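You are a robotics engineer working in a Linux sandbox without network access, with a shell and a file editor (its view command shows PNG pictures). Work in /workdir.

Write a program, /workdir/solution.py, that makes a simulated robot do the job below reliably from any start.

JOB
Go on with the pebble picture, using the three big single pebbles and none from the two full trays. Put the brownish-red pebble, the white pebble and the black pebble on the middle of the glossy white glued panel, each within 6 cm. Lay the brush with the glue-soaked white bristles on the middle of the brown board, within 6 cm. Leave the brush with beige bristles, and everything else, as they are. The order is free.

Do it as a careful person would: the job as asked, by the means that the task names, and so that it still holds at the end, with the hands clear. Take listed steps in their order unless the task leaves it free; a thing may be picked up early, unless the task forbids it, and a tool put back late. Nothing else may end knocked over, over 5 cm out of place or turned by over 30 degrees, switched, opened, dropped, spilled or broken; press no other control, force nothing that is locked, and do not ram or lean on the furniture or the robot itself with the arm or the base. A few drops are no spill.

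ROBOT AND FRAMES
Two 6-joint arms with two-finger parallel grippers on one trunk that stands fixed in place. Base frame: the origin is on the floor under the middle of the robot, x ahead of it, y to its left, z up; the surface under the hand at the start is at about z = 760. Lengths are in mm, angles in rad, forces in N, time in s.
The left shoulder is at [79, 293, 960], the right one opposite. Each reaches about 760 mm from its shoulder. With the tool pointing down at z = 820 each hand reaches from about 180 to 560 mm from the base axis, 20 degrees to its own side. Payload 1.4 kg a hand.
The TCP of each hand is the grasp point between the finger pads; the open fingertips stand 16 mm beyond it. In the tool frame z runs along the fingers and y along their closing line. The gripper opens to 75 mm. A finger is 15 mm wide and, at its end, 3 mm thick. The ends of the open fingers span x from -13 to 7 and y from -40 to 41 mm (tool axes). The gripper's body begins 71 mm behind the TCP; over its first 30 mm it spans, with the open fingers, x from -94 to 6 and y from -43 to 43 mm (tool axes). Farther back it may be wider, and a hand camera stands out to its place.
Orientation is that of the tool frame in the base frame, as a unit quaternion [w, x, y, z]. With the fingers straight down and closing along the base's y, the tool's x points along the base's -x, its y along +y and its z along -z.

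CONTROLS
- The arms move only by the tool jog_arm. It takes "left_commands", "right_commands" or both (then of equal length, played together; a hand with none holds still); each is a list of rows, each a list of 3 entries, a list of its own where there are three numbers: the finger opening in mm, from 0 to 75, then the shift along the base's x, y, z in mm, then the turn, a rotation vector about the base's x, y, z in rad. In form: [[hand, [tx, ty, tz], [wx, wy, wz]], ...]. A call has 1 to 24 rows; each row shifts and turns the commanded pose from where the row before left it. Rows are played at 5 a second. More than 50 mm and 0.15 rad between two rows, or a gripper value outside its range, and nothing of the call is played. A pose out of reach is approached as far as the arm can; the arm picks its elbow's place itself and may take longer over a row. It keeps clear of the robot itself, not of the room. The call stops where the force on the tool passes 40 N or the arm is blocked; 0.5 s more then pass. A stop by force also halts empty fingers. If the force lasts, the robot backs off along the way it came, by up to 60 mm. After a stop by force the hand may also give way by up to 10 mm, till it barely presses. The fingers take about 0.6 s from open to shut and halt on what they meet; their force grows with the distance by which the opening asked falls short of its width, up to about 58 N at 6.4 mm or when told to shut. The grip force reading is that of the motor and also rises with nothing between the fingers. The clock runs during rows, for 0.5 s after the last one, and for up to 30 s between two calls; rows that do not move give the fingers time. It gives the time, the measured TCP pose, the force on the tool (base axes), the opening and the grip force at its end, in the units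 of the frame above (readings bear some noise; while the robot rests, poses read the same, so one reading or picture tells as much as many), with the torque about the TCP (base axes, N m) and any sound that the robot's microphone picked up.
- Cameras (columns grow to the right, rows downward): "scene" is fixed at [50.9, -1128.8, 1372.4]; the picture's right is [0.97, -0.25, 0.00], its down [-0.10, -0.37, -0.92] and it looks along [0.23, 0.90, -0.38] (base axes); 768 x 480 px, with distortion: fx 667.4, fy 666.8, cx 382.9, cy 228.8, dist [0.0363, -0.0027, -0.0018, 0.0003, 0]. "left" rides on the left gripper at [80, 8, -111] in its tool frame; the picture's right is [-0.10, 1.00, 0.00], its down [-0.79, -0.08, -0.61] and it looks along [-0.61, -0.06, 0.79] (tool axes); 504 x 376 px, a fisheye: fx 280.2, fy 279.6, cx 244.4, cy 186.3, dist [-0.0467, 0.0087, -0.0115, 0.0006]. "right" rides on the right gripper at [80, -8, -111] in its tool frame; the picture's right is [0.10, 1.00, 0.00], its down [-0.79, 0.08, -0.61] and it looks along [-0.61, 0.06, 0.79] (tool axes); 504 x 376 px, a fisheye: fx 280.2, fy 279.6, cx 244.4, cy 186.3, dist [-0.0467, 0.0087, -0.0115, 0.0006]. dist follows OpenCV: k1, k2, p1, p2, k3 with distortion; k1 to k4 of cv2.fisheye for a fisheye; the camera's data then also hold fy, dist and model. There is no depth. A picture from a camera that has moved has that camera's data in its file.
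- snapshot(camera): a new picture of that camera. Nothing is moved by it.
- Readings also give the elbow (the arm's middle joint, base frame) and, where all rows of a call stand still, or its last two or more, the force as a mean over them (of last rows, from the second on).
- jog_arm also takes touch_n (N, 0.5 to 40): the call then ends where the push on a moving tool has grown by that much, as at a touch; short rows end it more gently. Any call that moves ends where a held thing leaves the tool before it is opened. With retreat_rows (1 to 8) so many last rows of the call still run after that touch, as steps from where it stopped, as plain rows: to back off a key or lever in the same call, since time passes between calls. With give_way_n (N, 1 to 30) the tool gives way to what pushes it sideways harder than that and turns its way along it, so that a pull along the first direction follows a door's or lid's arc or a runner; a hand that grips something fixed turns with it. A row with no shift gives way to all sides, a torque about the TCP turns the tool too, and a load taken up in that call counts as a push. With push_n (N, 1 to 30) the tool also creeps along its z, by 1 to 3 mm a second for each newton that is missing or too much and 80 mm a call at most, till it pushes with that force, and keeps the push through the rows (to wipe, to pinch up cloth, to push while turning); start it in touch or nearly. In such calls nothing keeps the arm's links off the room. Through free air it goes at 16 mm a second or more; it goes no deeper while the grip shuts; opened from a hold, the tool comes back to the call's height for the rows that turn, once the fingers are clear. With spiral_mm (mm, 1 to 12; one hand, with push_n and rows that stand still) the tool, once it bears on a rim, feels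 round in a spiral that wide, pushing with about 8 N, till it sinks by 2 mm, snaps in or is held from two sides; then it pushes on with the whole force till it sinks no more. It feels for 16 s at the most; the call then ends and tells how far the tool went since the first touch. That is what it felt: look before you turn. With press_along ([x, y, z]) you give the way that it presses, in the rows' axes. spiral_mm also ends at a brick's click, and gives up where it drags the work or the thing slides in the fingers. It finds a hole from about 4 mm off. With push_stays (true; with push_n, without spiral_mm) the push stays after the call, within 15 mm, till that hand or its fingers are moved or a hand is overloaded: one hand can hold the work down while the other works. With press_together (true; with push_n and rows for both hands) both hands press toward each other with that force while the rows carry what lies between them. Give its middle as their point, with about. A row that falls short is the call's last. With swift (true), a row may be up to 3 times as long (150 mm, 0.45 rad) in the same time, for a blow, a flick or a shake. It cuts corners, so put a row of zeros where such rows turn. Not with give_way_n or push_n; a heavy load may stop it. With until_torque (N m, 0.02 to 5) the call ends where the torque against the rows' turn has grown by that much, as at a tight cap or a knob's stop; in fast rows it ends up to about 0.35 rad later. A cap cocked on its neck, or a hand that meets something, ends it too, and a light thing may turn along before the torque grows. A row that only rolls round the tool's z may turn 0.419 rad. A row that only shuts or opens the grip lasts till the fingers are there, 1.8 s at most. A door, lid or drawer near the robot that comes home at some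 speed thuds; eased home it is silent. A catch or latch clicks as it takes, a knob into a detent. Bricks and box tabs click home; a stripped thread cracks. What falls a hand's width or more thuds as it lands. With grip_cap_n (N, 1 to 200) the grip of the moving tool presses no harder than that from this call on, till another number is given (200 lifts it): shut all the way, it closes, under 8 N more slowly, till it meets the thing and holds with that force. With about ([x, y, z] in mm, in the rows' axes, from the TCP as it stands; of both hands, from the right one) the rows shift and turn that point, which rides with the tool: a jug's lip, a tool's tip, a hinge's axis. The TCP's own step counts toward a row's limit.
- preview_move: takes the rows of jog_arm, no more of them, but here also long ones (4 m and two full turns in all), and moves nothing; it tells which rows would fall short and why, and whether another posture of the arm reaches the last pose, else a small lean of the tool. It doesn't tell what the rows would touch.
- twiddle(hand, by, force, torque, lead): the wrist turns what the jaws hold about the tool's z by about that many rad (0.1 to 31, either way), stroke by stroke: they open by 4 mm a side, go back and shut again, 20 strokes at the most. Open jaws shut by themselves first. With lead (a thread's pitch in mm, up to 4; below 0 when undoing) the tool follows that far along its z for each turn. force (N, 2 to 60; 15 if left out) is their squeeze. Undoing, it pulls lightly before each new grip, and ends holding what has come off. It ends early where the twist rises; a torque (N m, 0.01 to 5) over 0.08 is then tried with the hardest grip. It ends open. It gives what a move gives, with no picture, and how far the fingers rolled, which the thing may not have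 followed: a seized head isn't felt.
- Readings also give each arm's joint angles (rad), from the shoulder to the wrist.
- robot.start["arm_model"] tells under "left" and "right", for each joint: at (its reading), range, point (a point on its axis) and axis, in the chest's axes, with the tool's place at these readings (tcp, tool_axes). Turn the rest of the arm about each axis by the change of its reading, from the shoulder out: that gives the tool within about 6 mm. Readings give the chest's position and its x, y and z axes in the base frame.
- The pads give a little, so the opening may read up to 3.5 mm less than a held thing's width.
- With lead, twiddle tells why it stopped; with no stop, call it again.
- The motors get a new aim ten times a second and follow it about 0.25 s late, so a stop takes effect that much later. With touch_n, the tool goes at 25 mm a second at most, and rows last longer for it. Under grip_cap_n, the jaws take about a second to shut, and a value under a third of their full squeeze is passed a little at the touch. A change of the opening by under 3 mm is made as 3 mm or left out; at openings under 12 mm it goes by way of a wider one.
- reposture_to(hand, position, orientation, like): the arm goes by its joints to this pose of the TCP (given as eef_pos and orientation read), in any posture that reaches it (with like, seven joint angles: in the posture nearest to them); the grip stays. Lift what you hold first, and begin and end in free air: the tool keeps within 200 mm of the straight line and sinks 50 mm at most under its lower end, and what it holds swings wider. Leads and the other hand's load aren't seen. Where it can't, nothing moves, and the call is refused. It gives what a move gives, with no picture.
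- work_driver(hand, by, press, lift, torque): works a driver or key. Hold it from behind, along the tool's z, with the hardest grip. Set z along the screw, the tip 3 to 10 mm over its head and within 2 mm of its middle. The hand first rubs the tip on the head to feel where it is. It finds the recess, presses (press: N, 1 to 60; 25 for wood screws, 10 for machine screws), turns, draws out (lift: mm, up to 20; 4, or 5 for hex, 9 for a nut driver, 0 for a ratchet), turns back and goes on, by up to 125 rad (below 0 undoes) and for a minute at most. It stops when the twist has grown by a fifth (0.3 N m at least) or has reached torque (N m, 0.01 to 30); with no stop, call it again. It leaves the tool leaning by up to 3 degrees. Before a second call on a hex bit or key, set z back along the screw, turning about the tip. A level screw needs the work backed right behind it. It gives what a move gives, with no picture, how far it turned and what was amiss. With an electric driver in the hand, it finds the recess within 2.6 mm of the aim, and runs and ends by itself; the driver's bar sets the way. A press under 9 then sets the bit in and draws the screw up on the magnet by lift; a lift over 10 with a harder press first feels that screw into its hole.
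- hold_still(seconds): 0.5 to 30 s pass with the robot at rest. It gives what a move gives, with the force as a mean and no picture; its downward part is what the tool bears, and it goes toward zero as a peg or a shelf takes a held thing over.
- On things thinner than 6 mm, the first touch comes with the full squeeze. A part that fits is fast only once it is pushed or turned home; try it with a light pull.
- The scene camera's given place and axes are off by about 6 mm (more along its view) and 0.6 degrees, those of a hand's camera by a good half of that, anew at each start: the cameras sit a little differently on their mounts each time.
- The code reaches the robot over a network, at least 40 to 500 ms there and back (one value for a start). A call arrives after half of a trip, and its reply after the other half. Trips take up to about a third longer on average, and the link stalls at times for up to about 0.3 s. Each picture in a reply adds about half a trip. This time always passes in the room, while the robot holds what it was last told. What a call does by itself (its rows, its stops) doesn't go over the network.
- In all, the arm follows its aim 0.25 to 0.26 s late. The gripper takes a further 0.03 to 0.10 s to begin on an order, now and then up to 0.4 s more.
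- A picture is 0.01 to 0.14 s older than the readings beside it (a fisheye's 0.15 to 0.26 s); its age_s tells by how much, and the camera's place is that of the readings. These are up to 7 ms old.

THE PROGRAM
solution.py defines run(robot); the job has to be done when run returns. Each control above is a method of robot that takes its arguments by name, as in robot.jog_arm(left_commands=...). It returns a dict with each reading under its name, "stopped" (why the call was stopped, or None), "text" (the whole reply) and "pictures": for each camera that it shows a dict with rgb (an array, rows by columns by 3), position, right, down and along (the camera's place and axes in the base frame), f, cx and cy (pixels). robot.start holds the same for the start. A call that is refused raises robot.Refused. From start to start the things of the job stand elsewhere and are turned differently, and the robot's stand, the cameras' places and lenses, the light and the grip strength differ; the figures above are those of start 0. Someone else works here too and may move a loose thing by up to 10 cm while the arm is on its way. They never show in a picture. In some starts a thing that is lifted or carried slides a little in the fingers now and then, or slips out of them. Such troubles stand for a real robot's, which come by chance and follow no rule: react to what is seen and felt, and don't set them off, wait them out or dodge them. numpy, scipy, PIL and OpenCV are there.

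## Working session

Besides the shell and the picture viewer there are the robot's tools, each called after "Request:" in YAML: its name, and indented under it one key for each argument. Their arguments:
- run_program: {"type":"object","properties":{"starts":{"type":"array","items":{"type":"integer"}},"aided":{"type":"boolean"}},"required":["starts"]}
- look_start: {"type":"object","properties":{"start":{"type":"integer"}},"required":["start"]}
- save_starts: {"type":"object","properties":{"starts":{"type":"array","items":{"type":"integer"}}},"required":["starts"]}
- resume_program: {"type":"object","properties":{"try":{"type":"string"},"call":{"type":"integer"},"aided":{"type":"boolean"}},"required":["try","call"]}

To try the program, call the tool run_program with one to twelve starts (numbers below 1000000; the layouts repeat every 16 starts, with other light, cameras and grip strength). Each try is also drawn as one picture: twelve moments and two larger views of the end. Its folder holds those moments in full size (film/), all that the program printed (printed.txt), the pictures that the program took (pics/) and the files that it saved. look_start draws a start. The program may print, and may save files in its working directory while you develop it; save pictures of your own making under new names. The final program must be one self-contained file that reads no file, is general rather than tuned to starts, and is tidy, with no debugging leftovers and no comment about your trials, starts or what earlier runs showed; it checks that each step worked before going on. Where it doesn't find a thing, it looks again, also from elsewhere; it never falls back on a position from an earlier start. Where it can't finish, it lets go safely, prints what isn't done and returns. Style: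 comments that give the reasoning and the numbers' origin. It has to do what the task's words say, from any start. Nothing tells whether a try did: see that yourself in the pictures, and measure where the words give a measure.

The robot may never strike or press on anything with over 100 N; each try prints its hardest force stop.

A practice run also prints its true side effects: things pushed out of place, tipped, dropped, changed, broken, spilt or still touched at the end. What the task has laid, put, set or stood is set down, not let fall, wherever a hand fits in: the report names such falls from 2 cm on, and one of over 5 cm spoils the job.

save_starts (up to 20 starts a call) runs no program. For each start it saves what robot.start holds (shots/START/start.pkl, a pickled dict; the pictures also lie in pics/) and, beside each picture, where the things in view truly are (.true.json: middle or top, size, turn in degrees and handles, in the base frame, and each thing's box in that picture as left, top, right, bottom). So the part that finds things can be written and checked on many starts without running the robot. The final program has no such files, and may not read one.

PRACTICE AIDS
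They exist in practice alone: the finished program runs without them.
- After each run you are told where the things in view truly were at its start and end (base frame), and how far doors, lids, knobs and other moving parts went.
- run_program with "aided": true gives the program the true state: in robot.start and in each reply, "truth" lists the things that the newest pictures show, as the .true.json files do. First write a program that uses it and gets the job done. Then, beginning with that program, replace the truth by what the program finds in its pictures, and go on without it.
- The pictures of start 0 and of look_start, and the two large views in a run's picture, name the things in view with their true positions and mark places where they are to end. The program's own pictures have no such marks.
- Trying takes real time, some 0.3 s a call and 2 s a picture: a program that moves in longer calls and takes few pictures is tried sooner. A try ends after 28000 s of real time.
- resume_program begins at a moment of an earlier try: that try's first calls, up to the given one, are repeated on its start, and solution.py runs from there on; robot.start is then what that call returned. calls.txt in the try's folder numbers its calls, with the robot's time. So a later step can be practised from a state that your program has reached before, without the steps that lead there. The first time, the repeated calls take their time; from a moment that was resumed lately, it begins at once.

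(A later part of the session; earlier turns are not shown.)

```bash
cd /workdir/dev; cat p2_see.py
```

```text
# ---------------------------------------------------------------------------------------------
# Finding things. Points of the bench are complex numbers here, x + iy, so a turn is a product.

# Ranges of (light, red, yellow) against the bench's own colour: the values measured in pictures,
# widened by the difference between sunlight and shade (about 0.5, 0.1, 0.1).
COLOURS = {
    "brownish-red": ((-1.7, 0.36, 0.05), (-0.1, 0.78, 0.45)),
    "black": ((-3.0, -0.02, -0.08), (-0.6, 0.32, 0.2)),
    "stone white": ((-0.7, 0.07, -0.02), (0.7, 0.33, 0.2)),
    "metal": ((-1.0, 0.04, -0.05), (0.9, 0.30, 0.2)),
    "glue white": ((-0.6, 0.05, -0.08), (0.9, 0.30, 0.15)),     # beige bristles: yellow 0.25 to 0.3
    "wood": ((-1.2, 0.18, 0.24), (0.4, 0.48, 0.62)),
    "brown": ((-1.9, 0.55, 0.45), (-0.2, 1.6, 2.6)),
}
# Mixes of the colours in which outlines are sought, each with its blur in cells. Yellow less red
# is blind to shadows and gleams, and sets the white pebble off from the white panel by 0.05.
# The panel in turn is yellower by 0.02 than the white paper under it.
ALL_COLOURS = (((1, 0, 0), 0.8), ((0, 2, 0), 0.8), ((0, 0, 2), 0.8))
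MOSTLY_TINT = (((0, -7, 7), 1.5), ((0.4, 0, 0), 0.8), ((0, 1.7, 1.7), 0.8))
MOSTLY_YELLOW = (((0, 0, 10), 2), ((0.8, 0, 0), 0.8))


def grid(x0, x1, y0, y1, step):
    return np.add.outer(np.arange(x0, x1 + 1e-6, step), 1j * np.arange(y0, y1 + 1e-6, step)).ravel()


def ellipse(length, width, count=32):
    angle = np.linspace(0, 2 * np.pi, count, endpoint=False)
    return length / 2 * np.cos(angle) + 0.5j * width * np.sin(angle)


def rectangle(length, width):
    return np.array([1, -1, -1, 1]) * length / 2 + 0.5j * width * np.array([1, 1, -1, -1])


@dataclass(eq=False)
class Shape:
    """What a thing looks like from above, about its middle, with its length along x."""
    name: str
    corners: np.ndarray
    height: float               # of its outline over what it lies on
    parts: list                 # (look, points, share of them that must have it); the first is the main one
    step: float = 1.25          # mm to a cell of the maps in which it is sought
    faint: float = 0.01         # the slope of colour per mm from which an edge counts
    period: float = np.pi       # the turn after which it looks the same
    mix: tuple = ALL_COLOURS
    sure: float = 0.64          # in full view it scores 0.7 to 0.97, its best look-alikes about 0.6
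    edgewise: tuple = ()        # its corners when a fall has left it on its narrow side

    def __post_init__(self):
        self.radius = abs(self.corners).max()
        ring = np.append(self.corners, self.corners[0])
        run = np.r_[0, np.cumsum(abs(np.diff(ring)))]
        count = int(np.clip(run[-1] / 3, 32, 100))
        stops = (np.arange(count) + 0.5) * run[-1] / count
        self.outline = np.interp(stops, run, ring)
        along = np.interp(stops + 0.3, run, ring) - self.outline
        self.normals = 1j * along / abs(along)


def mirrored(side):
    return np.r_[side, np.conj(side[::-1])]


def pebble(colour, name, length, width, height, mix=ALL_COLOURS):
    """A single pebble has plain ground around it; one in a full tray has not."""
    return Shape(name, ellipse(length, width), height / 2,
                 [(colour, np.r_[0, ellipse(8, 6, 4), ellipse(18, 13, 8)], 0.85),
                  ("plain", np.concatenate([ellipse(size, size, 12) for size in (52, 66, 80)]), 0.65)],
                 mix=mix, edgewise=(ellipse(length, height + 3),))


def brush(name, *bristles):
    """On its edge the handle is 8 wide from straight above, and about 12 when seen at a slant."""
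    flat_side = [-82 + 2j, -79 + 5.5j, -72 + 8j, -50 + 8.5j, -5 + 6.7j, 10 + 7.2j, 22 + 10j,
                 56 + 10.5j, 78 + 13j, 82 + 11j]
    narrow_side = np.array([-82 + 3.5j, 30 + 4j, 56 + 5j, 72 + 6j, 82 + 2.5j])
    return Shape(name, mirrored(flat_side), 6,
                 [("wood", grid(-74, 30, -2, 2, 4), 0.9), ("metal", grid(41, 53, -4, 4, 4), 0.7), *bristles],
                 period=2 * np.pi, edgewise=(mirrored(narrow_side), mirrored(narrow_side + 2j)))


# Sizes as measured in top views. The pebbles are 17, 15 and 12 high.
RED = pebble("brownish-red", "brownish-red pebble", 32, 25, 17)
WHITE = pebble("stone white", "white pebble", 30, 24, 15, MOSTLY_TINT)
BLACK = pebble("black", "black pebble", 31, 23, 12)
PEBBLES = (RED, WHITE, BLACK)
ANY_BRUSH = brush("brush")
BRUSH = brush("glue brush", ("glue white", grid(62, 77, -4, 4, 4), 0.9))
# The streaks of its glue tell the panel from the white paper under it and from a bare panel.
# The fingers and what has been laid there hide up to a third of either plate.
PANEL = Shape("glued panel", rectangle(190, 150), 7,
              [("glue white", grid(-80, 80, -60, 60, 20), 0.72), ("streaky", grid(-84, 84, -63, 63, 14), 0.7)],
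              step=1.75, faint=0.005, mix=MOSTLY_YELLOW, sure=0.68)
BOARD = Shape("brown board", rectangle(190, 170), 7, [("brown", grid(-88, 88, -78, 80, 19.5), 0.68)], step=1.75)


@dataclass
class Found:
    shape: Shape
    spot: complex
    yaw: float
    score: float
    ground: float = BENCH       # height of what it lies on
    on_edge: bool = False

    @property
    def top(self):
        return self.ground + self.shape.height + (1 if self.shape in (PANEL, BOARD) else self.shape.height)

    def points(self, own):
        return self.spot + own * np.exp(1j * self.yaw)

    def own(self, points):
        return (points - self.spot) * np.exp(-1j * self.yaw)

    def covers(self, spot, margin=0):
        """Whether a spot lies within the thing's bounding rectangle, widened by margin."""
        own, corners = self.own(spot), self.shape.corners
        return abs(own.real) < corners.real.max() + margin and abs(own.imag) < corners.imag.max() + margin


class Map:
    """Views blended into one top view, each counting most where it shows the bench best."""

    def __init__(self, views, area, height, step, bench=0):
        total = weights = 0
        for view in views:
            top = TopView(view, area, height, step)
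            shared = top.seen & (weights > 0)
            if shared.sum() > 200:                  # the exposure differs from picture to picture
                top.colour[..., 0] -= np.median(top.colour[shared, 0] - total[shared, 0] / weights[shared])
            inside = cv2.distanceTransform(top.seen.astype(np.uint8), cv2.DIST_L2, 3)
            weight = top.quality**4 * (np.minimum(inside, 25 / step) * step / 25)**2    # fade out over 25 mm
            total, weights = total + top.colour * weight[..., None], weights + weight
        self.area, self.step, self.seen = area, step, weights > 0
        self.colour = (total / (weights[..., None] + 1e-20) - bench).astype(np.float32)
        self.strength = self.edges(ALL_COLOURS)[1]

    def edges(self, mix):
        """Direction and strength of the edges in a mix of the colours. Slopes per mm, squared as
        complex numbers, tell how an edge runs whichever side is the brighter; the blur lets a
        thin line count like a step."""
        smooth = np.dstack([blur(self.colour @ np.float32(weights), sigma) for weights, sigma in mix])
        slope = (np.gradient(smooth, axis=0) + 1j * np.gradient(smooth, axis=1)) / self.step
        squared, inner = (slope**2).sum(2), cv2.erode(self.seen.astype(np.uint8), square(7))
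        direction = blur(np.dstack([squared.real, squared.imag]) * inner[..., None], 1) * inner[..., None]
        return direction, blur((abs(slope)**2).sum(2) * inner, 1) * inner

    def sample(self, image, points):
        """The image's values at an array [m, n] of points; remap takes under 32768 rows at a time."""
        cells = (points - complex(self.area[0], self.area[2])).astype(np.complex64) / self.step
        rows, columns = np.ascontiguousarray(cells.real), np.ascontiguousarray(cells.imag)
        return np.concatenate([cv2.remap(image, columns[n:n + 30000], rows[n:n + 30000], cv2.INTER_LINEAR)
                               for n in range(0, len(cells), 30000)])

    def having(self, look):
        """1 where the map has that look."""
        if look == "plain":
            return blur(np.maximum(self.strength < 0.03**2, self.having("brown")), 1)   # brown is grainy
        if look == "streaky":
            light = self.colour[..., 0]
            ripple = blur(np.minimum(abs(blur(light, 1) - blur(light, 3.5)), 0.015), 3)
            return blur(ripple > 0.0055, 1)         # grain gives up to 0.004, the glue about 0.009
        low, high = COLOURS[look]
        return (self.seen & (self.colour > low).all(2) & (self.colour < high).all(2)).astype(np.float32)

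    def _outline_fit(self, shape, field, spots, yaws):
        """[yaw, spot]: 1 where edges run all along the outline, 0 on plain or jumbled ground."""
        fits = []
        for spin in np.exp(1j * yaws):
            edges, wanted = self.sample(field, spots[:, None] + shape.outline * spin), (shape.normals * spin)**2
            shown = np.maximum(edges[..., 2].sum(1), 0.8 * len(wanted))     # a fifth may be hidden
            fits.append((edges[..., 0] @ wanted.real + edges[..., 1] @ wanted.imag) / shown)
        return np.array(fits)

    def candidates(self, shape):
        """The likeliest places of a shape, best first, scored from 0 to 1 by outline and looks."""
        masks = [self.having(look) for look, _, _ in shape.parts]
        direction, strength = self.edges(shape.mix)
        # All edges count alike for the score; for the exact place the strong ones count for more.
        all_edges, strong_edges = (np.dstack([direction / (strength + faint**2)[..., None], strength > 0])
                                   for faint in (shape.faint, 5 * shape.faint))

        def score(spots, yaws):
            scores = self._outline_fit(shape, all_edges, spots, yaws)
            scores[scores < 0.3] = 0                # not worth a look at the colours
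            i, j = np.nonzero(scores)
            for mask, (_, points, needed) in zip(masks, shape.parts) if len(i) else ():
                shares = self.sample(mask, spots[j, None] + points * np.exp(1j * yaws[i, None])).mean(1)
                scores[i, j] *= np.minimum(shares / needed, 1)**2
            return scores

        spots = grid(*self.area, 2 * self.step)
        middle = blur(masks[0], abs(shape.corners.imag).max() / 2 / self.step)
        spots = spots[self.sample(middle, spots[:, None])[:, 0] > 0.48]
        if not len(spots):
            return []
        yaw_step = min(3 * self.step / shape.radius, 0.4)
        yaws = np.arange(0, shape.period, yaw_step)
        scores, found = score(spots, yaws), []
        while scores.max() > 0.2 and len(found) < 5:
            i, j = np.unravel_index(scores.argmax(), scores.shape)
            scores[:, abs(spots - spots[j]) < 20] = 0
            near = spots[j] + self.step * grid(-2, 2, -2, 2, 1 / 3)
            turns = yaws[i] + yaw_step * np.linspace(-1.5, 1.5, 13)
            fits = self._outline_fit(shape, strong_edges, near, turns)
            i, j = np.unravel_index(fits.argmax(), fits.shape)
            found.append(Found(shape, near[j], turns[i], score(near[j:j + 1], turns[i:i + 1]).item()))
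        return sorted(found, key=lambda f: -f.score)

    def clutter(self):
        """Points of the jumbled patches over 4 cm wide: the trays, the pots, the stacks."""
        jumbled = (blur(1 - self.having("plain"), 14 / self.step) > 0.55).astype(np.uint8)
        jumbled = cv2.morphologyEx(jumbled, cv2.MORPH_OPEN, square(int(40 / self.step)))
        points = grid(*self.area, 6)
        return points[self.sample(jumbled, points[:, None])[:, 0] > 0]


def find(shape, views, bench, area, ground, glue_brush, may_have_tipped):
    """The likely places in an area for a thing that lies at the height ground, best first."""
    chart = Map(views, area, ground + shape.height, shape.step, bench)
    candidates = chart.candidates(shape)
    for corners in shape.edgewise if may_have_tipped else ():
        narrow = replace(shape, corners=corners)
        candidates += [replace(c, shape=shape, on_edge=True) for c in chart.candidates(narrow)]
    if shape is WHITE:          # a brush's bristles or ferrule would pass for it
        brushes = [b for b in chart.candidates(ANY_BRUSH) if b.score > 0.5] + [glue_brush] * bool(glue_brush)
        candidates = [c for c in candidates if all(abs(b.own(c.spot) - 60) > 22 for b in brushes)]
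    return sorted((replace(c, ground=ground) for c in candidates), key=lambda c: -c.score)


def bench_colour(views):
    """The light blue bench fills most of the work area and is its bluest part."""
    chart = Map(views, WORK_AREA, BENCH, 4)
    colours = chart.colour[chart.seen]
    warmth = colours[:, 1] + colours[:, 2]
    return np.median(colours[warmth < np.percentile(warmth, 60)], 0)
```

```bash
cd /workdir/dev; cat p3_plan.py p4_arm.py
```

```text
# ---------------------------------------------------------------------------------------------
# Choosing poses: many are tried at once, and the cheapest that the arm can take wins

CLUTTER_TOP = BENCH + 48        # the pots, which are higher than the trays
LIFT = 32.0                     # 15 over the highest pebble, and too low for a slip to do harm


def hand_points(opening):
    """Points on the outside of a hand in tool axes: the fingers' edges, its body and its camera."""
    edges = [((7, 0, TIP), (7, 0, -52)), ((7, 3, TIP), (7, 25, -52)), ((-5, 0, TIP), (-45, 0, -34)),
             ((-5, 3, TIP), (-45, 14, -34)), ((-45, 14, -34), (-94, 5, -54)), ((-45, 14, -34), (-20, 25, -66))]
    finger = np.concatenate([np.linspace(a, b, 7) for a, b in edges]) + [0, opening / 2, 0]
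    body = [(x, y, z) for x in (-94, -44, 6) for y in (-43, 0, 43) for z in (-71, -101)]
    camera = [(x, y, z) for x in (45, 78, 108) for y in (-22, 22) for z in (-108, -138)]
    return np.concatenate([finger, finger * [1, -1, 1], body, camera])


def room_to_robot(points):
    """Least distance of each set of points [..., n, 3] from the beam and from what stands on it."""
    x, y, z = np.moveaxis(points, -1, 0)
    outside = np.stack([x - BEAM_FRONT, abs(y) - BEAM_END, np.maximum(BEAM_BOTTOM - z, z - BEAM_TOP)])
    beam = np.linalg.norm(np.maximum(outside, 0), axis=0) + np.minimum(outside.max(0), 0)
    posts = np.hypot(x - 60, np.minimum(abs(y), abs(abs(y) - 300))) - 50
    return np.minimum(beam, posts).min(-1)


def angles_between(orientations, orientation):
    return Rotation.from_matrix(orientations @ orientation.T).magnitude()


class Poses:
    """Candidate poses of one hand, with what each would cost."""

    def __init__(self, hand, position, orientation, opening):
        self.position, self.orientation = position, orientation
        self.points = position[:, None] + hand_points(opening) @ np.swapaxes(orientation, 1, 2)
        arm = Posture(hand, position, orientation)
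        self.room, self.reachable = room_to_robot(self.points), arm.reachable()
        # Near the ends of its joints' ranges the arm sags and answers less finely.
        self.cost = np.maximum((arm.stretch - 440) / 56, 0)**2 + (arm.roll / 1.9)**4
        self.cost += np.maximum((18 - self.room) / 6, 0)**2
        self.cost[~self.reachable | (self.room < 4)] = np.inf

    def pose(self, index):
        return self.position[index], self.orientation[index]

    def likeness(self, position, orientation):
        """From 0 to 1: half for being turned like that pose, half for having the same fingertip places."""
        apart = self.position - position + (self.orientation - orientation)[:, :, 2] * TIP
        askew = np.cross(self.orientation[:, :, 1], orientation[:, 1])[:, 2]
        same_tips = 1 - np.linalg.norm(apart[:, :2], axis=1) / 7 - abs(askew) / 0.3
        same_turn = 1 - angles_between(self.orientation, orientation) / 0.3
        return (np.maximum(same_tips, 0) + np.maximum(same_turn, 0)) / 2

    def best(self):
        """Index of the cheapest pose, or None if there is no possible one."""
        return int(self.cost.argmin()) if np.isfinite(self.cost.min()) else None


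class Obstacles:
    """Heights of what lies on the bench, in cells of 2 mm."""

    def __init__(self, things, clutter):
        x0, x1, y0, y1 = WORK_AREA
        self.origin = complex(x0 - 200, y0 - 200)
        self.heights = np.zeros(((x1 - x0 + 400) // 2, (y1 - y0 + 400) // 2), np.float32)
        self.heights[self._cells(clutter)] = CLUTTER_TOP
        self.heights = cv2.dilate(self.heights, square(9))      # out to the trays' rims
        for thing in sorted(things, key=lambda t: t.top):
            rows, columns = self._cells(thing.points(thing.shape.corners))
            cv2.fillPoly(self.heights, [np.c_[columns, rows].astype(np.int32)], thing.top)

    def _cells(self, points):
        cells = (points - self.origin) / 2
        return (np.clip(np.rint(cells.real).astype(int), 0, self.heights.shape[0] - 1),
                np.clip(np.rint(cells.imag).astype(int), 0, self.heights.shape[1] - 1))

    def near(self, points, margin):
        """The greatest height within margin of each point."""
        size = 2 * round(margin / 2) + 1
        disc = cv2.getStructuringElement(cv2.MORPH_ELLIPSE, (size, size))
        return cv2.dilate(self.heights, disc)[self._cells(points)]

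    def cost(self, points):
        """For each set of points [m, n, 3]: more the nearer it comes to an obstacle."""
        flat = points[..., 0] + 1j * points[..., 1]
        return sum(price * (self.near(flat, margin) > points[..., 2]).any(1)
                   for margin, price in ((10, 1), (6, 3), (4, 6), (0, 30)))


def combinations(*values):
    return [array.ravel() for array in np.meshgrid(*values, indexing="ij")]


def jaw_opening(shape):
    """About 12 mm of room on either side of a pebble or of the brush's neck."""
    return 38.0 if shape is BRUSH else 48.0


def tip_gap(shape):
    """How far the fingertips stay over the ground: enough to keep them out of the glue, yet
    below the widest part of the flattest pebble (6) and of the brush's handle (4)."""
    return 1.0 if shape is BRUSH else 2.5


def holding_poses(hand, shape, spots, ground, yaw, pitch, roll):
    """Poses in which the tool's axis runs through a thing that rests at spots."""
    orientation = attitude(yaw, pitch, roll)
    tips = np.array([(x, y * jaw_opening(shape) / 2, TIP) for x in (7, -5) for y in (-1, 1)])
    over_middle = tip_gap(shape) - (orientation[:, 2] @ tips.T).min(1) - shape.height
    middle = np.c_[spots.real, spots.imag, np.full(len(spots), ground + shape.height)]
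    position = middle + orientation[:, :, 2] * (over_middle / orientation[:, 2, 2])[:, None]
    return Poses(hand, position, orientation, jaw_opening(shape))


PITCHES = np.radians([-24, -16, -8, 0, 8, 16, 22, 28, 34, 40])


def plan_grip(hand, thing, obstacles):
    """The ways to take a thing, and the pitch of each. A pebble is best taken across its width;
    the brush must be, by its neck, near its centre of mass and well away from the glue. Close to
    an obstacle the jaws come down off centre, and push the thing clear as they shut."""
    if thing.shape is BRUSH:
        turns, along, aside = np.radians([0, 180]), [5, -10, 18, -25], [0, -5, 5, -9, 9]
    else:
        turns, along, aside = np.radians(np.arange(0, 360, 12)), [0], [0, -7, 7]
    turns, along, aside, pitch, roll = combinations(turns, along, aside, PITCHES, [0, -0.1, 0.1])
    spots = thing.points(along + 1j * aside * np.exp(1j * turns))
    poses = holding_poses(hand, thing.shape, spots, thing.ground, thing.yaw + turns, pitch, roll)
    poses.cost += 4 * np.sin(turns)**2 + (along / 20)**2 + (aside / 5.5)**2 + (pitch / 0.4)**2 + (roll / 0.06)**2
    poses.cost += obstacles.cost(poses.points)
    raised = [poses.points + height * UP for height in (LIFT / 2, LIFT)]
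    poses.cost[room_to_robot(np.concatenate(raised, 1)) < 4] = np.inf
    return poses, pitch


def plan_release(hand, thing, aim, ground, obstacles):
    """The ways to set a thing down at aim or up to 20 mm short of it, and the pitch of each.
    A brush taken on its edge (8 by 17) is leant past its tipping point, so that it ends flat."""
    heading, shape, rolls = azimuth(hand, [aim.real, aim.imag]), thing.shape, [0]
    if shape is BRUSH:
        rolls = [-0.6, 0.6] if thing.on_edge else [0, -0.14, 0.14, -0.28, 0.28]
    short, yaw, pitch, roll = combinations([0, 10, 20], np.radians(np.arange(-105, 106, 15)), PITCHES, rolls)
    spots = aim - short * np.exp(1j * heading)
    poses = holding_poses(hand, shape, spots, ground, heading + yaw, pitch, roll)
    poses.cost += (short / 12)**2 + (pitch / 0.6)**2 + (roll / 0.2)**2 + obstacles.cost(poses.points)
    return poses, pitch


def plan_look(hand, thing, like):
    """A pose, turned as nearly as may be to like, whose camera shows the thing clear of the
    fingers. The picture begins about straight along the tool's axis from the camera, 80 mm off
    that axis, so a large thing is put farther off and towards the fingers' side."""
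    radius = thing.shape.radius
    yaw, pitch, farther = combinations(np.radians(np.arange(0, 360, 10)), PITCHES[1:-1], [0, 30])
    orientation = attitude(yaw, pitch)
    in_tool = np.c_[np.full(len(yaw), min(0, 55 - radius)), 0 * yaw, 70 + 0.75 * radius + farther]
    position = [thing.spot.real, thing.spot.imag, thing.top] - (orientation @ in_tool[..., None])[..., 0]
    poses = Poses(hand, position, orientation, OPEN)
    poses.cost += angles_between(orientation, like) + (pitch / 0.3)**2 + farther / 60
    rim = thing.points(thing.shape.outline * (1 + 8 / radius))
    rim = np.c_[rim.real, rim.imag, np.full(len(rim), thing.top)]
    camera = (position + orientation @ [80, 0, -111])[:, None]
    too_flat = np.linalg.norm((rim - camera)[..., :2], axis=-1) > 0.9 * SLANT * (camera - rim)[..., 2]
    poses.cost += 30 * (behind_beam(camera, rim) | too_flat).mean(1)
    return poses


# ---------------------------------------------------------------------------------------------
# Moving an arm
#
# Friction holds the tool 4 to 9 mm behind its command in height, and the arm is soft: about 0.4 N
# for each further mm. The force readings are too unsteady to show so light a touch, but the
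# position is read to 0.1 mm. So a touch is known by the tool no longer following.

GRIP_FORCE = 30.0       # a hundred times the weight of a pebble or the brush
REST = (np.zeros(3), np.zeros(3))
STALL = 7.0             # mm of command without answer: about 3 N; sticking joints give up to 4 mm


def angles_of(hand, position, orientation):
    """Yaw, pitch and roll, the yaw counted the way round that the roll joint can go."""
    yaw, pitch, roll = Rotation.from_matrix(orientation @ TOOL_DOWN).as_euler("ZYX")
    heading = azimuth(hand, position - orientation @ WRIST_TO_TCP)
    return np.array([heading + wrap(yaw - heading), -pitch, roll])


def straight_way(hand, start, end, stride, turning=0.13):
    """Poses from one to another, at most stride and turning apart, eased so that a load is not jerked."""
    angles = angles_of(hand, *start)
    shift, swing = end[0] - start[0], angles_of(hand, *end) - angles
    # Easing makes the longest step 1.5 times the mean one.
    count = int(np.ceil(1.5 * max(np.linalg.norm(shift) / stride, abs(swing).sum() / turning, 0.1)))
    t = np.arange(1, count + 1)[:, None] / count
    t = t * t * (3 - 2 * t)
    return start[0] + t * shift, attitude(*(angles + t * swing).T)


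def whole_way(hand, stops, stride, turning=0.13):
    legs = [straight_way(hand, a, b, stride, turning) for a, b in zip(stops, stops[1:])]
    return [np.concatenate(part) for part in zip(*legs)]


class Arm:
    """One arm, spoken to in true poses."""

    def __init__(self, robot, hand):
        self.robot, self.hand = robot, hand
        self.errors, self.calibrated = Errors(hand), False
        self.bench = None               # the bench's colour in this hand's camera
        self.jaws = OPEN                # the opening last asked for
        self.lead = np.zeros(3)         # how far the commanded position is ahead of the reading
        self._note(robot.start)
        place, axes = View.read_camera(robot.start["pictures"][hand])
        self.mount = (self.read_orientation.T @ (place - self.read_position), self.read_orientation.T @ axes)

    def _note(self, reply):
        w, x, y, z = reply[self.hand + "_orientation"]
        self.read_orientation = Rotation.from_quat([x, y, z, w]).as_matrix()
        self.read_position = np.array(reply[self.hand + "_eef_pos"], float)
        self.opening = reply[self.hand + "_opening"]

    @property
    def pose(self):
        return self.errors.true_pose(self.read_position, self.read_orientation)

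    @property
    def position(self):
        return self.pose[0]

    @property
    def orientation(self):
        return self.pose[1]

    @property
    def holding(self):
        """Empty jaws shut to 0; the thinnest thing, the brush on its edge, reads over 4."""
        return self.jaws == 0 and self.opening > 4

    def _play(self, rows, **options):
        """Play rows of (shift, turn). False if they were stopped or refused."""
        for first in range(0, len(rows), 24):
            part, before = rows[first:first + 24], self.read_position
            commands = [[self.jaws, list(map(float, shift)), list(map(float, spin))] for shift, spin in part]
            try:
                reply = self.robot.jog_arm(**{self.hand + "_commands": commands}, **options)
            except self.robot.Refused:
                return False
            self._note(reply)
            self.lead += np.sum([shift for shift, _ in part], 0) - (self.read_position - before)
            if reply["stopped"] or np.linalg.norm(self.lead) > 30 or "out of reach" in reply["text"]:
                self.lead[:] = 0        # the robot has taken the command back to where the tool is
            if reply["stopped"]:
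                return False
        return True

    def _rows(self, positions, orientations):
        rows, p, r = [], self.read_position, self.read_orientation
        for pose in zip(positions, orientations):
            next_p, next_r = self.errors.reading_for(*pose)
            rows.append((next_p - p, Rotation.from_matrix(next_r @ r.T).as_rotvec()))
            p, r = next_p, next_r
        return rows

    def move(self, position, orientation, stride=36):
        """Go straight there, to within the joints' friction. False if stopped."""
        rows = self._rows(*straight_way(self.hand, self.pose, (np.array(position, float), orientation), stride))
        # The lead left by the last move is given up on the way, or it would add to the new one.
        share = self.lead / max(len(rows), 3)
        rows += [REST] * max(3 - len(rows), 0)
        return self._play([(shift - share, spin) for shift, spin in rows] + [REST])

    def _route(self, position, orientation):
        """Stops on a way there. Where the straight one grazes the beam, the hand backs away from
        it, turns, and comes in again."""
        ends = self.pose, (np.array(position, float), orientation)

        def room(stops):
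            positions, orientations = whole_way(self.hand, stops, 12)
            poses = Poses(self.hand, positions, orientations, self.opening)
            return min(poses.room.min(), 12) - 20 * np.mean(~poses.reachable)

        detours = [[ends[0], *[(np.maximum(p, [BEAM_FRONT + out, -np.inf, 0]), r) for p, r in ends], ends[1]]
                   for out in (60, 85, 110, 135)]
        return max([list(ends)] + detours, key=lambda stops: room(stops) - 1.5 * (len(stops) > 2))

    def travel(self, position, orientation, stride=36):
        stops = self._route(position, orientation)
        return all(self.move(*stop, stride) for stop in stops[1:])

    def can_come_down(self, position, orientation):
        """Whether the robot, which keeps clear of its body by its readings, would go there."""
        stops = self._route(position + LIFT * UP, orientation) + [(position, orientation)]
        rows = self._rows(*whole_way(self.hand, stops, 200, turning=0.6))[:24]
        commands = [[self.jaws, shift.tolist(), spin.tolist()] for shift, spin in rows]
        commands[0][1] = (rows[0][0] - self.lead).tolist()
        try:
            reply = self.robot.preview_move(**{self.hand + "_commands": commands})
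        except self.robot.Refused:
            return False
        return not reply.get(self.hand + " hand would fall short")

    def _step(self, rise, over=None):
        """One small step in height. With over it also steers the TCP over that place, but no
        harder than friction calls for: a fingertip that has caught would later spring free."""
        aside = np.zeros(2)
        if over is not None:
            aside = np.clip(self.lead[:2] + 0.7 * (over - self.position)[:2], -7, 7) - self.lead[:2]
        return self._play(self._rows([self.position + [*aside, rise]], [self.orientation]))

    def sink(self, height, depth, over=None):
        """Come down towards a height until the tool rests on something. False if there is
        nothing down to depth below it."""
        mark, idle = self.position[2], -12.0        # friction first has to change sides
        for _ in range(40):
            if self.position[2] < height - depth:
                break
            drop = np.clip((self.position[2] - height) / 3, 2.5, 5)
            moved_on = self._step(-drop, over)
            idle += drop
            if self.position[2] < mark - 1.2:
                mark, idle = self.position[2], 0.0
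            # High up a touch is unlikely, and the joints are still breaking free one by one.
            if idle > STALL * (1 if self.position[2] < height + 11 else 2) or not moved_on:
                return True
        return False

    def ease_down(self, height, over=None):
        """Come down to a height, or to the first sign of a touch (about 1.5 N) in the last 8 mm.
        The light plates are not to be leant on: a few newtons can shove or flip them."""
        if not self.sink(height, -8, over):
            free = self.lead[2]
            for _ in range(10):
                if self.position[2] < height + 1 or self.lead[2] < free - 3.5:
                    break
                self._step(-2, over)
        self.relax()

    def hover(self, over, gap):
        """After a touch, rise clear and come down again to gap above it, exactly over a place."""
        height = self.position[2] + gap
        self._play([((gap + 11) * UP - self.lead, np.zeros(3)), REST])
        for _ in range(12):
            if self.position[2] > height + 1:
                break
            self._step(2.5)
        self._step(-2 - self.lead[2], over)
        for _ in range(20):
            if self.position[2] < height + 1:
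                break
            self._step(-1.5, over)
        self.relax()

    def relax(self):
        """After coming down, take the command back into the friction's hold, so that the tool
        neither creeps on nor drops when its support goes. More, or faster, would lift it."""
        self._play([(1.2 * UP, np.zeros(3))] * 4 + [REST])

    def wait(self):
        """The jaws start late and take a second to shut; this gives them time to settle."""
        self._play([REST])

    def set_jaws(self, opening):
        if opening != self.jaws:
            self.jaws = float(opening)
            self._play([REST], grip_cap_n=GRIP_FORCE)
            self.wait()

    def look(self):
        """A picture is older than the pose that comes with it, and the soft arm takes a while to
        settle. So one is used only when it repeats the one before, to about a pixel."""
        before = None
        for _ in range(10):
            picture = self.robot.snapshot(camera=self.hand)["pictures"][self.hand]
            light = blur(np.log(picture["rgb"][..., :3].mean(2) + 8), 1.5)
            light -= light.mean()
            if before is not None and np.percentile(abs(light - before), 95) < 0.1:     # grain gives 0.02
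                break
            before = light
        return View(picture, self.mount, self.opening, self.errors)
```

```bash
cd /workdir/dev; cat p5_job.py; cat mk.sh; cat dbg.py
```

```text
# ---------------------------------------------------------------------------------------------
# The job

GOALS = {RED: PANEL, WHITE: PANEL, BLACK: PANEL, BRUSH: BOARD}
ON_GOAL = 50.0          # the job's 60, less the error of measuring it
# Poses (x, y, z, yaw, pitch) of the left hand for its survey; the right hand's are mirrored. The
# first three look along the beam, which would hide the near strip from any other side; the rest
# differ in height, reach and turn, so that each joint's error shows.
SURVEY = [(300, 330, 985, -1.57, 0), (300, 170, 985, -1.57, 0), (290, 20, 965, -1.57, 0), (330, 130, 980, 0, 0),
          (430, 130, 890, 0, 0), (470, 170, 890, -1.7, 0), (490, 120, 880, -0.4, 0.3)]
SURVEY_AREA = {"left": (165, 770, -280, 560), "right": (165, 770, -520, 280)}     # what each sees sharply
SURVEY_SHIFTS = [(0, 0, 0), (-25, 45, -25), (15, -30, -30)]     # a new survey looks from elsewhere
PARKED = (300, 400, 980)        # high and to its own side, out of the other arm's way
FREE_AIR = 880.0                # from this height of the TCP on, the hand is over everything in reach


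def flat(position):
    return complex(position[0], position[1])


def surroundings(thing, margin):
    reach = thing.shape.radius + margin
    return thing.spot.real - reach, thing.spot.real + reach, thing.spot.imag - reach, thing.spot.imag + reach


def nearer_hand(spot):
    return "left" if spot.imag > 0 else "right"


@dataclass
class Plan:
    hand: str
    grip: tuple             # position and orientation
    release: tuple
    detour: bool            # the release is only at a place where the other hand can take over
    cost: float


class Job:
    def __init__(self, robot):
        self.arms = {hand: Arm(robot, hand) for hand in SIDE}
        self.known = {}                             # shape: where it was last seen or left
        self.surveys = {hand: 0 for hand in SIDE}
        self.misses = Counter()                     # shape: the searches that didn't find it
        self.handled = set()                        # only these shapes can have been tipped over
        self.clutter = {}                           # hand: the points that it saw
        self.bad_grips = []                         # (the thing's spot, pose, what it costs from now on)

    # ---- looking

    def rise(self, arm):
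        if arm.position[2] < FREE_AIR - 10:
            arm.travel([*arm.position[:2], FREE_AIR], arm.orientation)

    def park(self, arm):
        place = np.array(PARKED) * [1, SIDE[arm.hand], 1]
        for _ in range(3):
            if np.linalg.norm(arm.position - place) > 40:
                self.rise(arm)
                arm.travel(place, TOOL_DOWN)

    def use(self, hand):
        """That arm, once the other one is out of its way."""
        self.park(self.arms["left" if hand == "right" else "right"])
        return self.arms[hand]

    def ground_at(self, spot):
        on_plate = any(self.known[plate].covers(spot) for plate in (PANEL, BOARD) if plate in self.known)
        return PLATE_TOP if on_plate else BENCH

    def obstacles(self, but):
        things = [thing for shape, thing in self.known.items() if shape is not but]
        return Obstacles(things, np.concatenate(list(self.clutter.values())))

    def sight(self, arm, shape, views, area, ground, trust=0.0):
        """Where views show a thing, or None. Its known place needs so much less proof."""
        def merit(found):
            return found.score + (trust if trust and abs(found.spot - self.known[shape].spot) < 20 else 0)

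        def best(area, ground):
            found = find(shape, views, arm.bench, area, ground, self.known.get(BRUSH), shape in self.handled)
            return max((f for f in found if merit(f) > shape.sure), key=merit, default=None)

        thing = best(area, ground)
        # What it lies on decides the plane of the map.
        if thing and shape in GOALS and self.ground_at(thing.spot) != ground:
            thing = best(surroundings(thing, 30), self.ground_at(thing.spot)) or thing
        return thing

    def recognise(self, arm, shape, views, trust=0.13):
        """Find a known thing again, as far off as someone may have moved it, and note its place.
        The plates and what lies on them get the benefit of the doubt: a plate is never seen whole
        from one side, and the white pebble hardly stands out from the white panel."""
        before = self.known[shape]
        trust *= self.ground_at(before.spot) == PLATE_TOP
        if thing := self.sight(arm, shape, views, surroundings(before, 125), before.ground, trust):
            self.known[shape] = thing
        return thing

    def survey(self, hand, shapes):
        """Photograph the bench, learn the hand's errors from it, and find these shapes."""
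        arm, side, views = self.use(hand), SIDE[hand], []
        shift = SURVEY_SHIFTS[self.surveys[hand] % len(SURVEY_SHIFTS)]
        self.surveys[hand] += 1
        self.rise(arm)
        arm.set_jaws(OPEN)
        for *position, yaw, pitch in SURVEY:
            arm.travel(np.add(position, shift) * [1, side, 1], attitude(yaw * side, pitch))
            views.append(arm.look())
        if not arm.calibrated:
            arm.errors, agreeing = calibrate(hand, views)
            arm.calibrated = agreeing > 50          # four for each unknown; good fits have 130 or more
            arm.bench = bench_colour(views)
            self.clutter[hand] = Map(views, WORK_AREA, BENCH + 10, 2, arm.bench).clutter()
        for shape in shapes:
            thing = self.sight(arm, shape, views, SURVEY_AREA[hand], BENCH)
            if thing and (shape not in self.known or thing.score > self.known[shape].score):
                self.known[shape] = thing

    def inspect(self, arm, shape, like=None):
        """Look closely where a thing should be, from up to three sides. Returns it, or None."""
        views = []
        poses = plan_look(arm.hand, self.known[shape], arm.orientation if like is None else like)
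        arm.set_jaws(OPEN)
        while len(views) < 3 and (i := poses.best()) is not None:
            arm.travel(*poses.pose(i))
            views.append(arm.look())
            seen = self.recognise(arm, shape, views[-1:])
            if seen or (len(views) > 1 and (seen := self.recognise(arm, shape, views))):
                return seen
            poses.cost[angles_between(poses.orientation, poses.orientation[i]) < 0.9] = np.inf
        # Glare can burn out half of the white panel; the other half still shows that it has stayed.
        if shape is PANEL and views and (seen := self.recognise(arm, shape, views, trust=0.38)):
            return seen
        del self.known[shape]
        return None

    def search(self, shape):
        """Make sure that a thing's place is known, by new surveys if need be."""
        for hand in sorted(SIDE, key=self.surveys.get):
            if shape not in self.known and self.misses[shape] < len(SURVEY_SHIFTS):
                self.survey(hand, [other for other in (PANEL, BOARD, *GOALS) if other not in self.known])
        self.misses[shape] += shape not in self.known
        return shape in self.known

    # ---- deciding

    def on_goal(self, shape):
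        thing, goal = self.known.get(shape), self.known.get(GOALS[shape])
        return bool(thing and goal) and abs(thing.spot - goal.spot) < ON_GOAL

    def failures_at(self, spot):
        return [(pose, price) for place, pose, price in self.bad_grips if abs(place - spot) < 12]

    def aim(self, hand, shape):
        """The brush goes to the very middle. The pebbles go to a triangle 28 from it, which
        leaves room for the fingers; its far corners come first, so that none is reached over."""
        middle = self.known[GOALS[shape]].spot
        if shape is BRUSH:
            return middle
        outward = np.exp(1j * azimuth(hand, [middle.real, middle.imag]))
        others = [self.known[other].spot for other in PEBBLES if other is not shape and other in self.known]
        places = middle + 28 * outward * np.exp(1j * np.radians([60, -60, 180, 120, -120, 0]))
        return max(places, key=lambda place: min([abs(place - other) for other in others] + [40]))

    def meeting_place(self, shape, obstacles):
        """A free spot between the arms, for a thing that no hand can both take and deliver."""
        places = grid(280, 380, -60, 60, 20)
        heights = obstacles.near(places[:, None] + ellipse(*[2 * shape.radius] * 2), 30).max(1)
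        return places[np.lexsort((abs(places.imag), heights))[0]]

    def plan(self, shape, hands):
        """The cheapest Plan, or None."""
        thing, obstacles, plans = self.known[shape], self.obstacles(shape), []
        for detour in (False, True):
            for hand in hands:
                aim = self.meeting_place(shape, obstacles) if detour else self.aim(hand, shape)
                grips, grip_pitch = plan_grip(hand, thing, obstacles)
                for pose, price in self.failures_at(thing.spot):
                    grips.cost += price * grips.likeness(*pose)
                releases, release_pitch = plan_release(hand, thing, aim, self.ground_at(aim), obstacles)
                # A pebble may be set down tilted; the long brush has to stay level.
                for pitches in PITCHES[:, None] if shape is BRUSH else [PITCHES]:
                    grip_cost = np.where(np.isin(grip_pitch, pitches), grips.cost, np.inf)
                    release_cost = np.where(np.isin(release_pitch, pitches), releases.cost, np.inf)
                    plans.append(Plan(hand, grips.pose(grip_cost.argmin()), releases.pose(release_cost.argmin()),
                                      detour, grip_cost.min() + release_cost.min()))
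            best = min(plans, key=lambda plan: plan.cost)
            if np.isfinite(best.cost):
                return best
        return None

    # ---- handling

    def take(self, arm, shape, position, orientation):
        """Grip a thing from above and lift it. False, with the hand open again, if that failed."""
        thing = self.known[shape]
        if arm.travel(position + LIFT * UP, orientation, stride=25):
            # A last look: it may have been moved while the hand came down.
            if seen := self.recognise(arm, shape, [arm.look()]):
                shift = seen.spot - thing.spot
                if abs(shift) > 8 or (shape is BRUSH and abs(wrap(seen.yaw - thing.yaw)) > 0.15):
                    return False
                position = position + [shift.real, shift.imag, 0]
            # If it was missed here before and then found again in the same place, it is only
            # too close to be recognised.
            if (seen or self.failures_at(thing.spot)) and self.grip(arm, shape, position):
                arm.move(position + (LIFT + 4) * UP, orientation, stride=12)
                if arm.holding:
                    return True
        self.bad_grips.append((thing.spot, (position, orientation), 6))
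        self.let_go(arm)
        return False

    def grip(self, arm, shape, position):
        """The ground is felt for, as its height is known to 3 mm only; but where a finger could
        meet the glued panel, the pictures' height has to do. A touch well above the ground means
        that a finger has come down on something."""
        self.handled.add(shape)
        if PANEL in self.known and self.known[PANEL].covers(flat(position), 35):
            arm.ease_down(position[2], position)
            if arm.position[2] > position[2] + 5:
                return False
        elif arm.sink(position[2], 12, position) and arm.position[2] < position[2] - tip_gap(shape) + 5.5:
            arm.hover(position, tip_gap(shape))
        else:
            return False
        arm.set_jaws(0)
        low, high = (4, 22) if shape is BRUSH else (8, 33)      # least and greatest width, less the pads' give
        return low < arm.opening < high

    def let_go(self, arm):
        """Open just enough to clear what is between the fingers, and rise."""
        arm.set_jaws(max(arm.jaws, min(max(arm.opening, 20) + 14, OPEN)))
        arm.move(arm.position + (LIFT + 4) * UP, arm.orientation, stride=12)

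    def carry(self, arm, shape, position, orientation):
        """Bring a held thing over a pose, low unless clutter is in the way. False if it didn't get there."""
        stops = [(position + LIFT * UP, orientation)]
        way = np.linspace(flat(arm.position), flat(position), 60)
        if self.obstacles(shape).near(way, 20).max() >= CLUTTER_TOP:
            height = CLUTTER_TOP + LIFT + 4         # the load hangs 20 below the TCP
            stops = [([*arm.position[:2], height], arm.orientation), ([*position[:2], height], orientation)] + stops
        for _ in range(3):
            if arm.holding and all(arm.travel(*stop, stride=25) for stop in stops):
                return arm.holding
            arm.wait()
        return False

    def deliver(self, arm, shape, release, grip):
        """Set a held thing down at the release or, if the way is blocked, where it was taken.
        Wherever it ends, by a slip too, its likely place is noted."""
        arrived = self.carry(arm, shape, *release)
        if arm.holding:
            if not arrived:
                self.carry(arm, shape, *grip)
            arm.ease_down(release[0][2] if arrived else grip[0][2])
        spot = flat(arm.position + 8 * arm.orientation[:, 2])
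        yaw = self.known[shape].yaw + Rotation.from_matrix(arm.orientation @ grip[1].T).as_rotvec()[2]
        self.known[shape] = Found(shape, spot, yaw, 0, self.ground_at(spot))
        self.let_go(arm)

    def move(self, shape):
        """One attempt to bring a thing to its goal."""
        hands = [hand for hand, arm in self.arms.items() if arm.calibrated]
        if not (hands and self.search(shape) and self.search(GOALS[shape])) or self.on_goal(shape):
            return
        if not (plan := self.plan(shape, hands)):
            del self.known[shape]       # out of reach as it was seen; a new survey may see it better
            return
        arm, expected = self.use(plan.hand), self.known[shape].spot
        if not (plan.detour or self.inspect(arm, GOALS[shape], plan.release[1])):
            return
        seen = self.inspect(arm, shape, plan.grip[1])
        # A thing that has been moved is seen at a slant; the next attempt looks at it squarely.
        if not seen or abs(seen.spot - expected) > 25:
            return
        arm.set_jaws(jaw_opening(shape))
        for _ in range(25):
            if not (plan := self.plan(shape, [arm.hand])):
                return
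            if arm.can_come_down(*plan.grip):
                if self.take(arm, shape, *plan.grip):
                    self.deliver(arm, shape, plan.release, plan.grip)
                    self.inspect(arm, shape)
                return
            self.bad_grips.append((seen.spot, plan.grip, 12))

    def run(self):
        for hand, arm in self.arms.items():
            while not arm.calibrated and self.surveys[hand] < len(SURVEY_SHIFTS):
                self.survey(hand, [PANEL, BOARD, *GOALS])
        for _ in range(3):
            for shape in GOALS:
                for _ in range(5):
                    if not self.on_goal(shape):
                        self.move(shape)
            # A later step, or someone else, may have shifted what was done earlier.
            for goal in (BOARD, PANEL):
                if self.search(goal):
                    arm = self.use(nearer_hand(self.known[goal].spot))
                    for shape in [goal] + [s for s in GOALS if GOALS[s] is goal and self.on_goal(s)]:
                        self.inspect(arm, shape)
            if all(map(self.on_goal, GOALS)):
                break
        for arm in self.arms.values():
            self.park(arm)


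def run(robot):
    job = Job(robot)
    job.run()
    for shape, goal in GOALS.items():
        if not job.on_goal(shape):
            print(f"Not done: the {shape.name} was not seen on the middle of the {goal.name}.")
cd /workdir/dev; cat p1_base.py p2_see.py p3_plan.py p4_arm.py p5_job.py > final.py
if [ "$1" = final ]; then cp final.py ../solution.py; else cat final.py dbg.py $1 > ../solution.py; fi
python -m py_compile ../solution.py && wc -l final.py


# ======== debugging wrapper (development only)
import pickle, time
_LOG=open('log.txt','w'); _V=[]; _T=[0.]; _N=[0]
def _w(*a):
    print('%6.1f #%3d'%(_T[0],_N[0]),*a,file=_LOG); _LOG.flush()
def _ang(R):
    y,p,r=Rotation.from_matrix(R@TOOL_DOWN).as_euler('ZYX',degrees=True); return '(%d %d %d)'%(round(y),round(-p),round(r))
_f=lambda v:'['+' '.join('%.1f'%x for x in v)+']'
_note=Arm._note
def _n(self,reply):
    _note(self,reply); _T[0]=reply['clock']; self.force=reply[self.hand+'_force']; self.gf=reply[self.hand+'_grip_force']
    if reply['stopped']: _w('     stop',self.hand,reply['stopped']); _E.append('STOP:'+reply['stopped'][:70])
    for k in reply:
        if 'sound' in k or 'hear' in k: _w('     SOUND',reply[k])
Arm._note=_n
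def _wrapm(name):
    fn=getattr(Arm,name)
    def g(self,*a,**k):
        n=_N[0]; r=fn(self,*a,**k)
        if n==_N[0]: return r
        extra='dz %.1f'%(self.position[2]-a[0]) if name in('sink','ease_down') else '' if name=='relax' else 'err '+_f(self.position-a[0]) if name!='set_jaws' else str(a[0])
        _w('   ',self.hand[0],name,extra,'n',_N[0]-n,'->',r,_f(self.position),_ang(self.orientation),'op %.1f gf %.0f'%(self.opening,self.gf),'lead',_f(self.lead)); return r
    setattr(Arm,name,g)
for _m in('move','sink','ease_down','hover','set_jaws','can_come_down','relax'): _wrapm(_m)
_TR=[]; _st=Arm._step
def _s2(self,rise,over=None):
    r=_st(self,rise,over); _TR.append((self.position[2],self.lead[2],self.force[2])); return r
Arm._step=_s2
_ed=Arm.ease_down
def _e2(self,height,over=None):
    _TR.clear(); r=_ed(self,height,over); _w('    TRACE',' '.join('%.1f/%.1f'%(z-height,l) for z,l,f in _TR[-11:])); return r
Arm.ease_down=_e2
_look=Arm.look
def _l(self):
    v=_look(self); _V.append((self.hand,v)); _w('    look',len(_V)-1); return v
Arm.look=_l
_find=find
def find(shape,views,bench,area,ground,gb,tp):
    r=_find(shape,views,bench,area,ground,gb,tp); around=None if area in SURVEY_AREA.values() else complex(area[0]+area[1],area[2]+area[3])/2
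    _w('  find',shape.name,[i for i,(h,v) in enumerate(_V) if any(v is u for u in views)],ground,None if around is None else np.round(around),'=>',*(['%.1f %.1f yaw %d'%(r[0].spot.real,r[0].spot.imag,np.degrees(r[0].yaw)),*['(%d %d %.2f)'%(c.spot.real,c.spot.imag,c.score) for c in r[1:] if c.score>max(.5,r[0].score-.2) and abs(c.spot-r[0].spot)>30][:1],'EDGE'*r[0].on_edge,'score %.2f'%r[0].score] if r else [None])); return r
def _wrapj(name):
    fn=getattr(Job,name)
    def g(self,*a,**k):
        _w(name.upper(),*[x.name if isinstance(x,Shape) else x if isinstance(x,str) else '' for x in a]); r=fn(self,*a,**k)
        if name=='take' and not r: _w('TAKE FAILED'); _E.append('takefail:'+a[1].name[:9])
        if name=='carry' and not r: _w('CARRY FAILED'); _E.append('carryfail:'+a[1].name[:5])
        if name=='inspect' and not r: _w('INSPECT FAILED'); _E.append('unseen:'+a[1].name[:9])
        if name in('move','survey'): _E.append(name[0]+':'+(a[0].name[:5] if name=='move' else a[0][0]))
        return r
    setattr(Job,name,g)
_E=[]
for _m in('survey','inspect','take','deliver','move','carry'): _wrapj(_m)
_init=Job.__init__; _J=[]
def _i(self,robot): _init(self,robot); _J.append(self)
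Job.__init__=_i
_run=run
class _R:
    def __init__(s,r): s._r=r; s.start=r.start; s.Refused=r.Refused
    def __getattr__(s,k):
        def g(**kw):
            _N[0]+=1
            try: r=getattr(s._r,k)(**kw)
            except s.Refused as e: _w('REFUSED',e); _E.append('REFUSED'); raise
            for line in r['text'].splitlines():
                if any(w in line.lower() for w in('sound','thud','heard','short','slid','slip')): _w('     TEXT',line[:200])
            return r
        return g
def run(robot):
    try: _run(_R(robot))
    finally:
        J=_J[0]
        pickle.dump(dict(views=[(h,v.lens,v.mount,v.opening) for h,v in _V],errors={h:a.errors.values for h,a in J.arms.items()},bench={h:a.bench for h,a in J.arms.items()},
            known={s.name:(t.spot,t.yaw,t.score,t.ground) for s,t in J.known.items()}),open('log.pkl','wb'))
        print(' '.join(_E),'t=%d'%_T[0])
```

```bash
cd /workdir; bash dev/mk.sh; cat dev/st.sh; cat dev/x_slip.py; cat dev/x_slip2.py; ls runs | tail -20
```

```text
1296 final.py
# weak finds and grip statistics of runs
for d in ../runs/$1; do echo "== $(basename $d) $(cat $d/printed.txt | tail -1 | cut -c1-200)"; 
grep -E "find" $d/log.txt | awk '{s=$NF; if (s=="None" || s+0<0.72) print}' | grep -v "\[.*,.*,.*,.*,.*\]" | cut -c1-110
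python3 - $d <<'P'
import sys,re
o=[];fl=None
for l in open(sys.argv[1]+'/log.txt'):
    m=re.search(r'(sink|hover|set_jaws|relax) (\S*).*?-> (\S+) \[(\S+) (\S+) (\S+)\].*op (\S+).*lead \[(.*)\]',l)
    if not m: continue
    k,z,x,y=m[1],float(m[6]),float(m[4]),float(m[5])
    if k=='sink': fl=z; dz=re.search(r'dz (\S+)',l)[1]; o.append(('P' if float(m[7])>30 else 'R')+dz+m[3][0])
    if k=='hover': e=re.search(r'err \[(\S+) (\S+)',l); o[-1]+=' gap%.1f xy%.1f'%(z-fl,abs(complex(float(e[1]),float(e[2])))); p=complex(x,y)
    if k=='set_jaws' and m[2]=='0': o[-1]+=' >%.1f mv%.1f op%s'%(z-fl,abs(complex(x,y)-p),m[7])
print(' | '.join(o))
P
done

_carry=Job.carry; _SL=set()
def _c(self,arm,shape,position,orientation):
    if shape not in _SL and arm.holding:
        _SL.add(shape)
        rng=np.random.default_rng(int(abs(arm.position[0])*1000))
        rows=arm._rows(*straight_way(arm.hand,arm.pose,(position+LIFT*UP,orientation),25))
        k=max(int(len(rows)*rng.uniform(.15,.72)),1); op=arm.opening+4
        cmds=[[0 if i<k-1 else op,list(map(float,s)),list(map(float,w))] for i,(s,w) in enumerate(rows[:k+1])][:24]
        r=arm.robot.jog_arm(**{arm.hand+'_commands':cmds}); arm._note(r); arm.lead[:]=0
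        r=arm.robot.jog_arm(**{arm.hand+'_commands':[[op,[0,0,0],[0,0,0]]]*2+[[0,[0,0,0],[0,0,0]]]*6}); arm._note(r)
        _w('SIMSLIP',shape.name,k,len(rows),_f(arm.position),arm.opening)
    return _carry(self,arm,shape,position,orientation)
Job.carry=_c

_carry=Job.carry; _SL=set()
def _c(self,arm,shape,position,orientation):
    if shape not in _SL and shape is not BRUSH and arm.holding:
        _SL.add(shape)
        rng=np.random.default_rng(int(abs(arm.position[0])*1000))
        rows=arm._rows(*straight_way(arm.hand,arm.pose,(position+LIFT*UP,orientation),25))
        k=max(int(len(rows)*rng.uniform(.55,.68)),1); op=arm.opening+4
        cmds=[[0 if i<k-1 else op,list(map(float,s)),list(map(float,w))] for i,(s,w) in enumerate(rows[:k+1])][:24]
        r=arm.robot.jog_arm(**{arm.hand+'_commands':cmds}); arm._note(r); arm.lead[:]=0
        r=arm.robot.jog_arm(**{arm.hand+'_commands':[[op,[0,0,0],[0,0,0]]]*2+[[0,[0,0,0],[0,0,0]]]*6}); arm._note(r)
        _w('SIMSLIP',shape.name,k,len(rows),_f(arm.position),arm.opening)
    return _carry(self,arm,shape,position,orientation)
Job.carry=_c
012_start125
012_start126
012_start127
012_start132
013_start126
014_start140
014_start141
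014_start142
014_start143
014_start144
014_start146
015_start140
016_start140
016_start143
016_start147
016_start149
016_start151
016_start152
017_start151
018_start151
```

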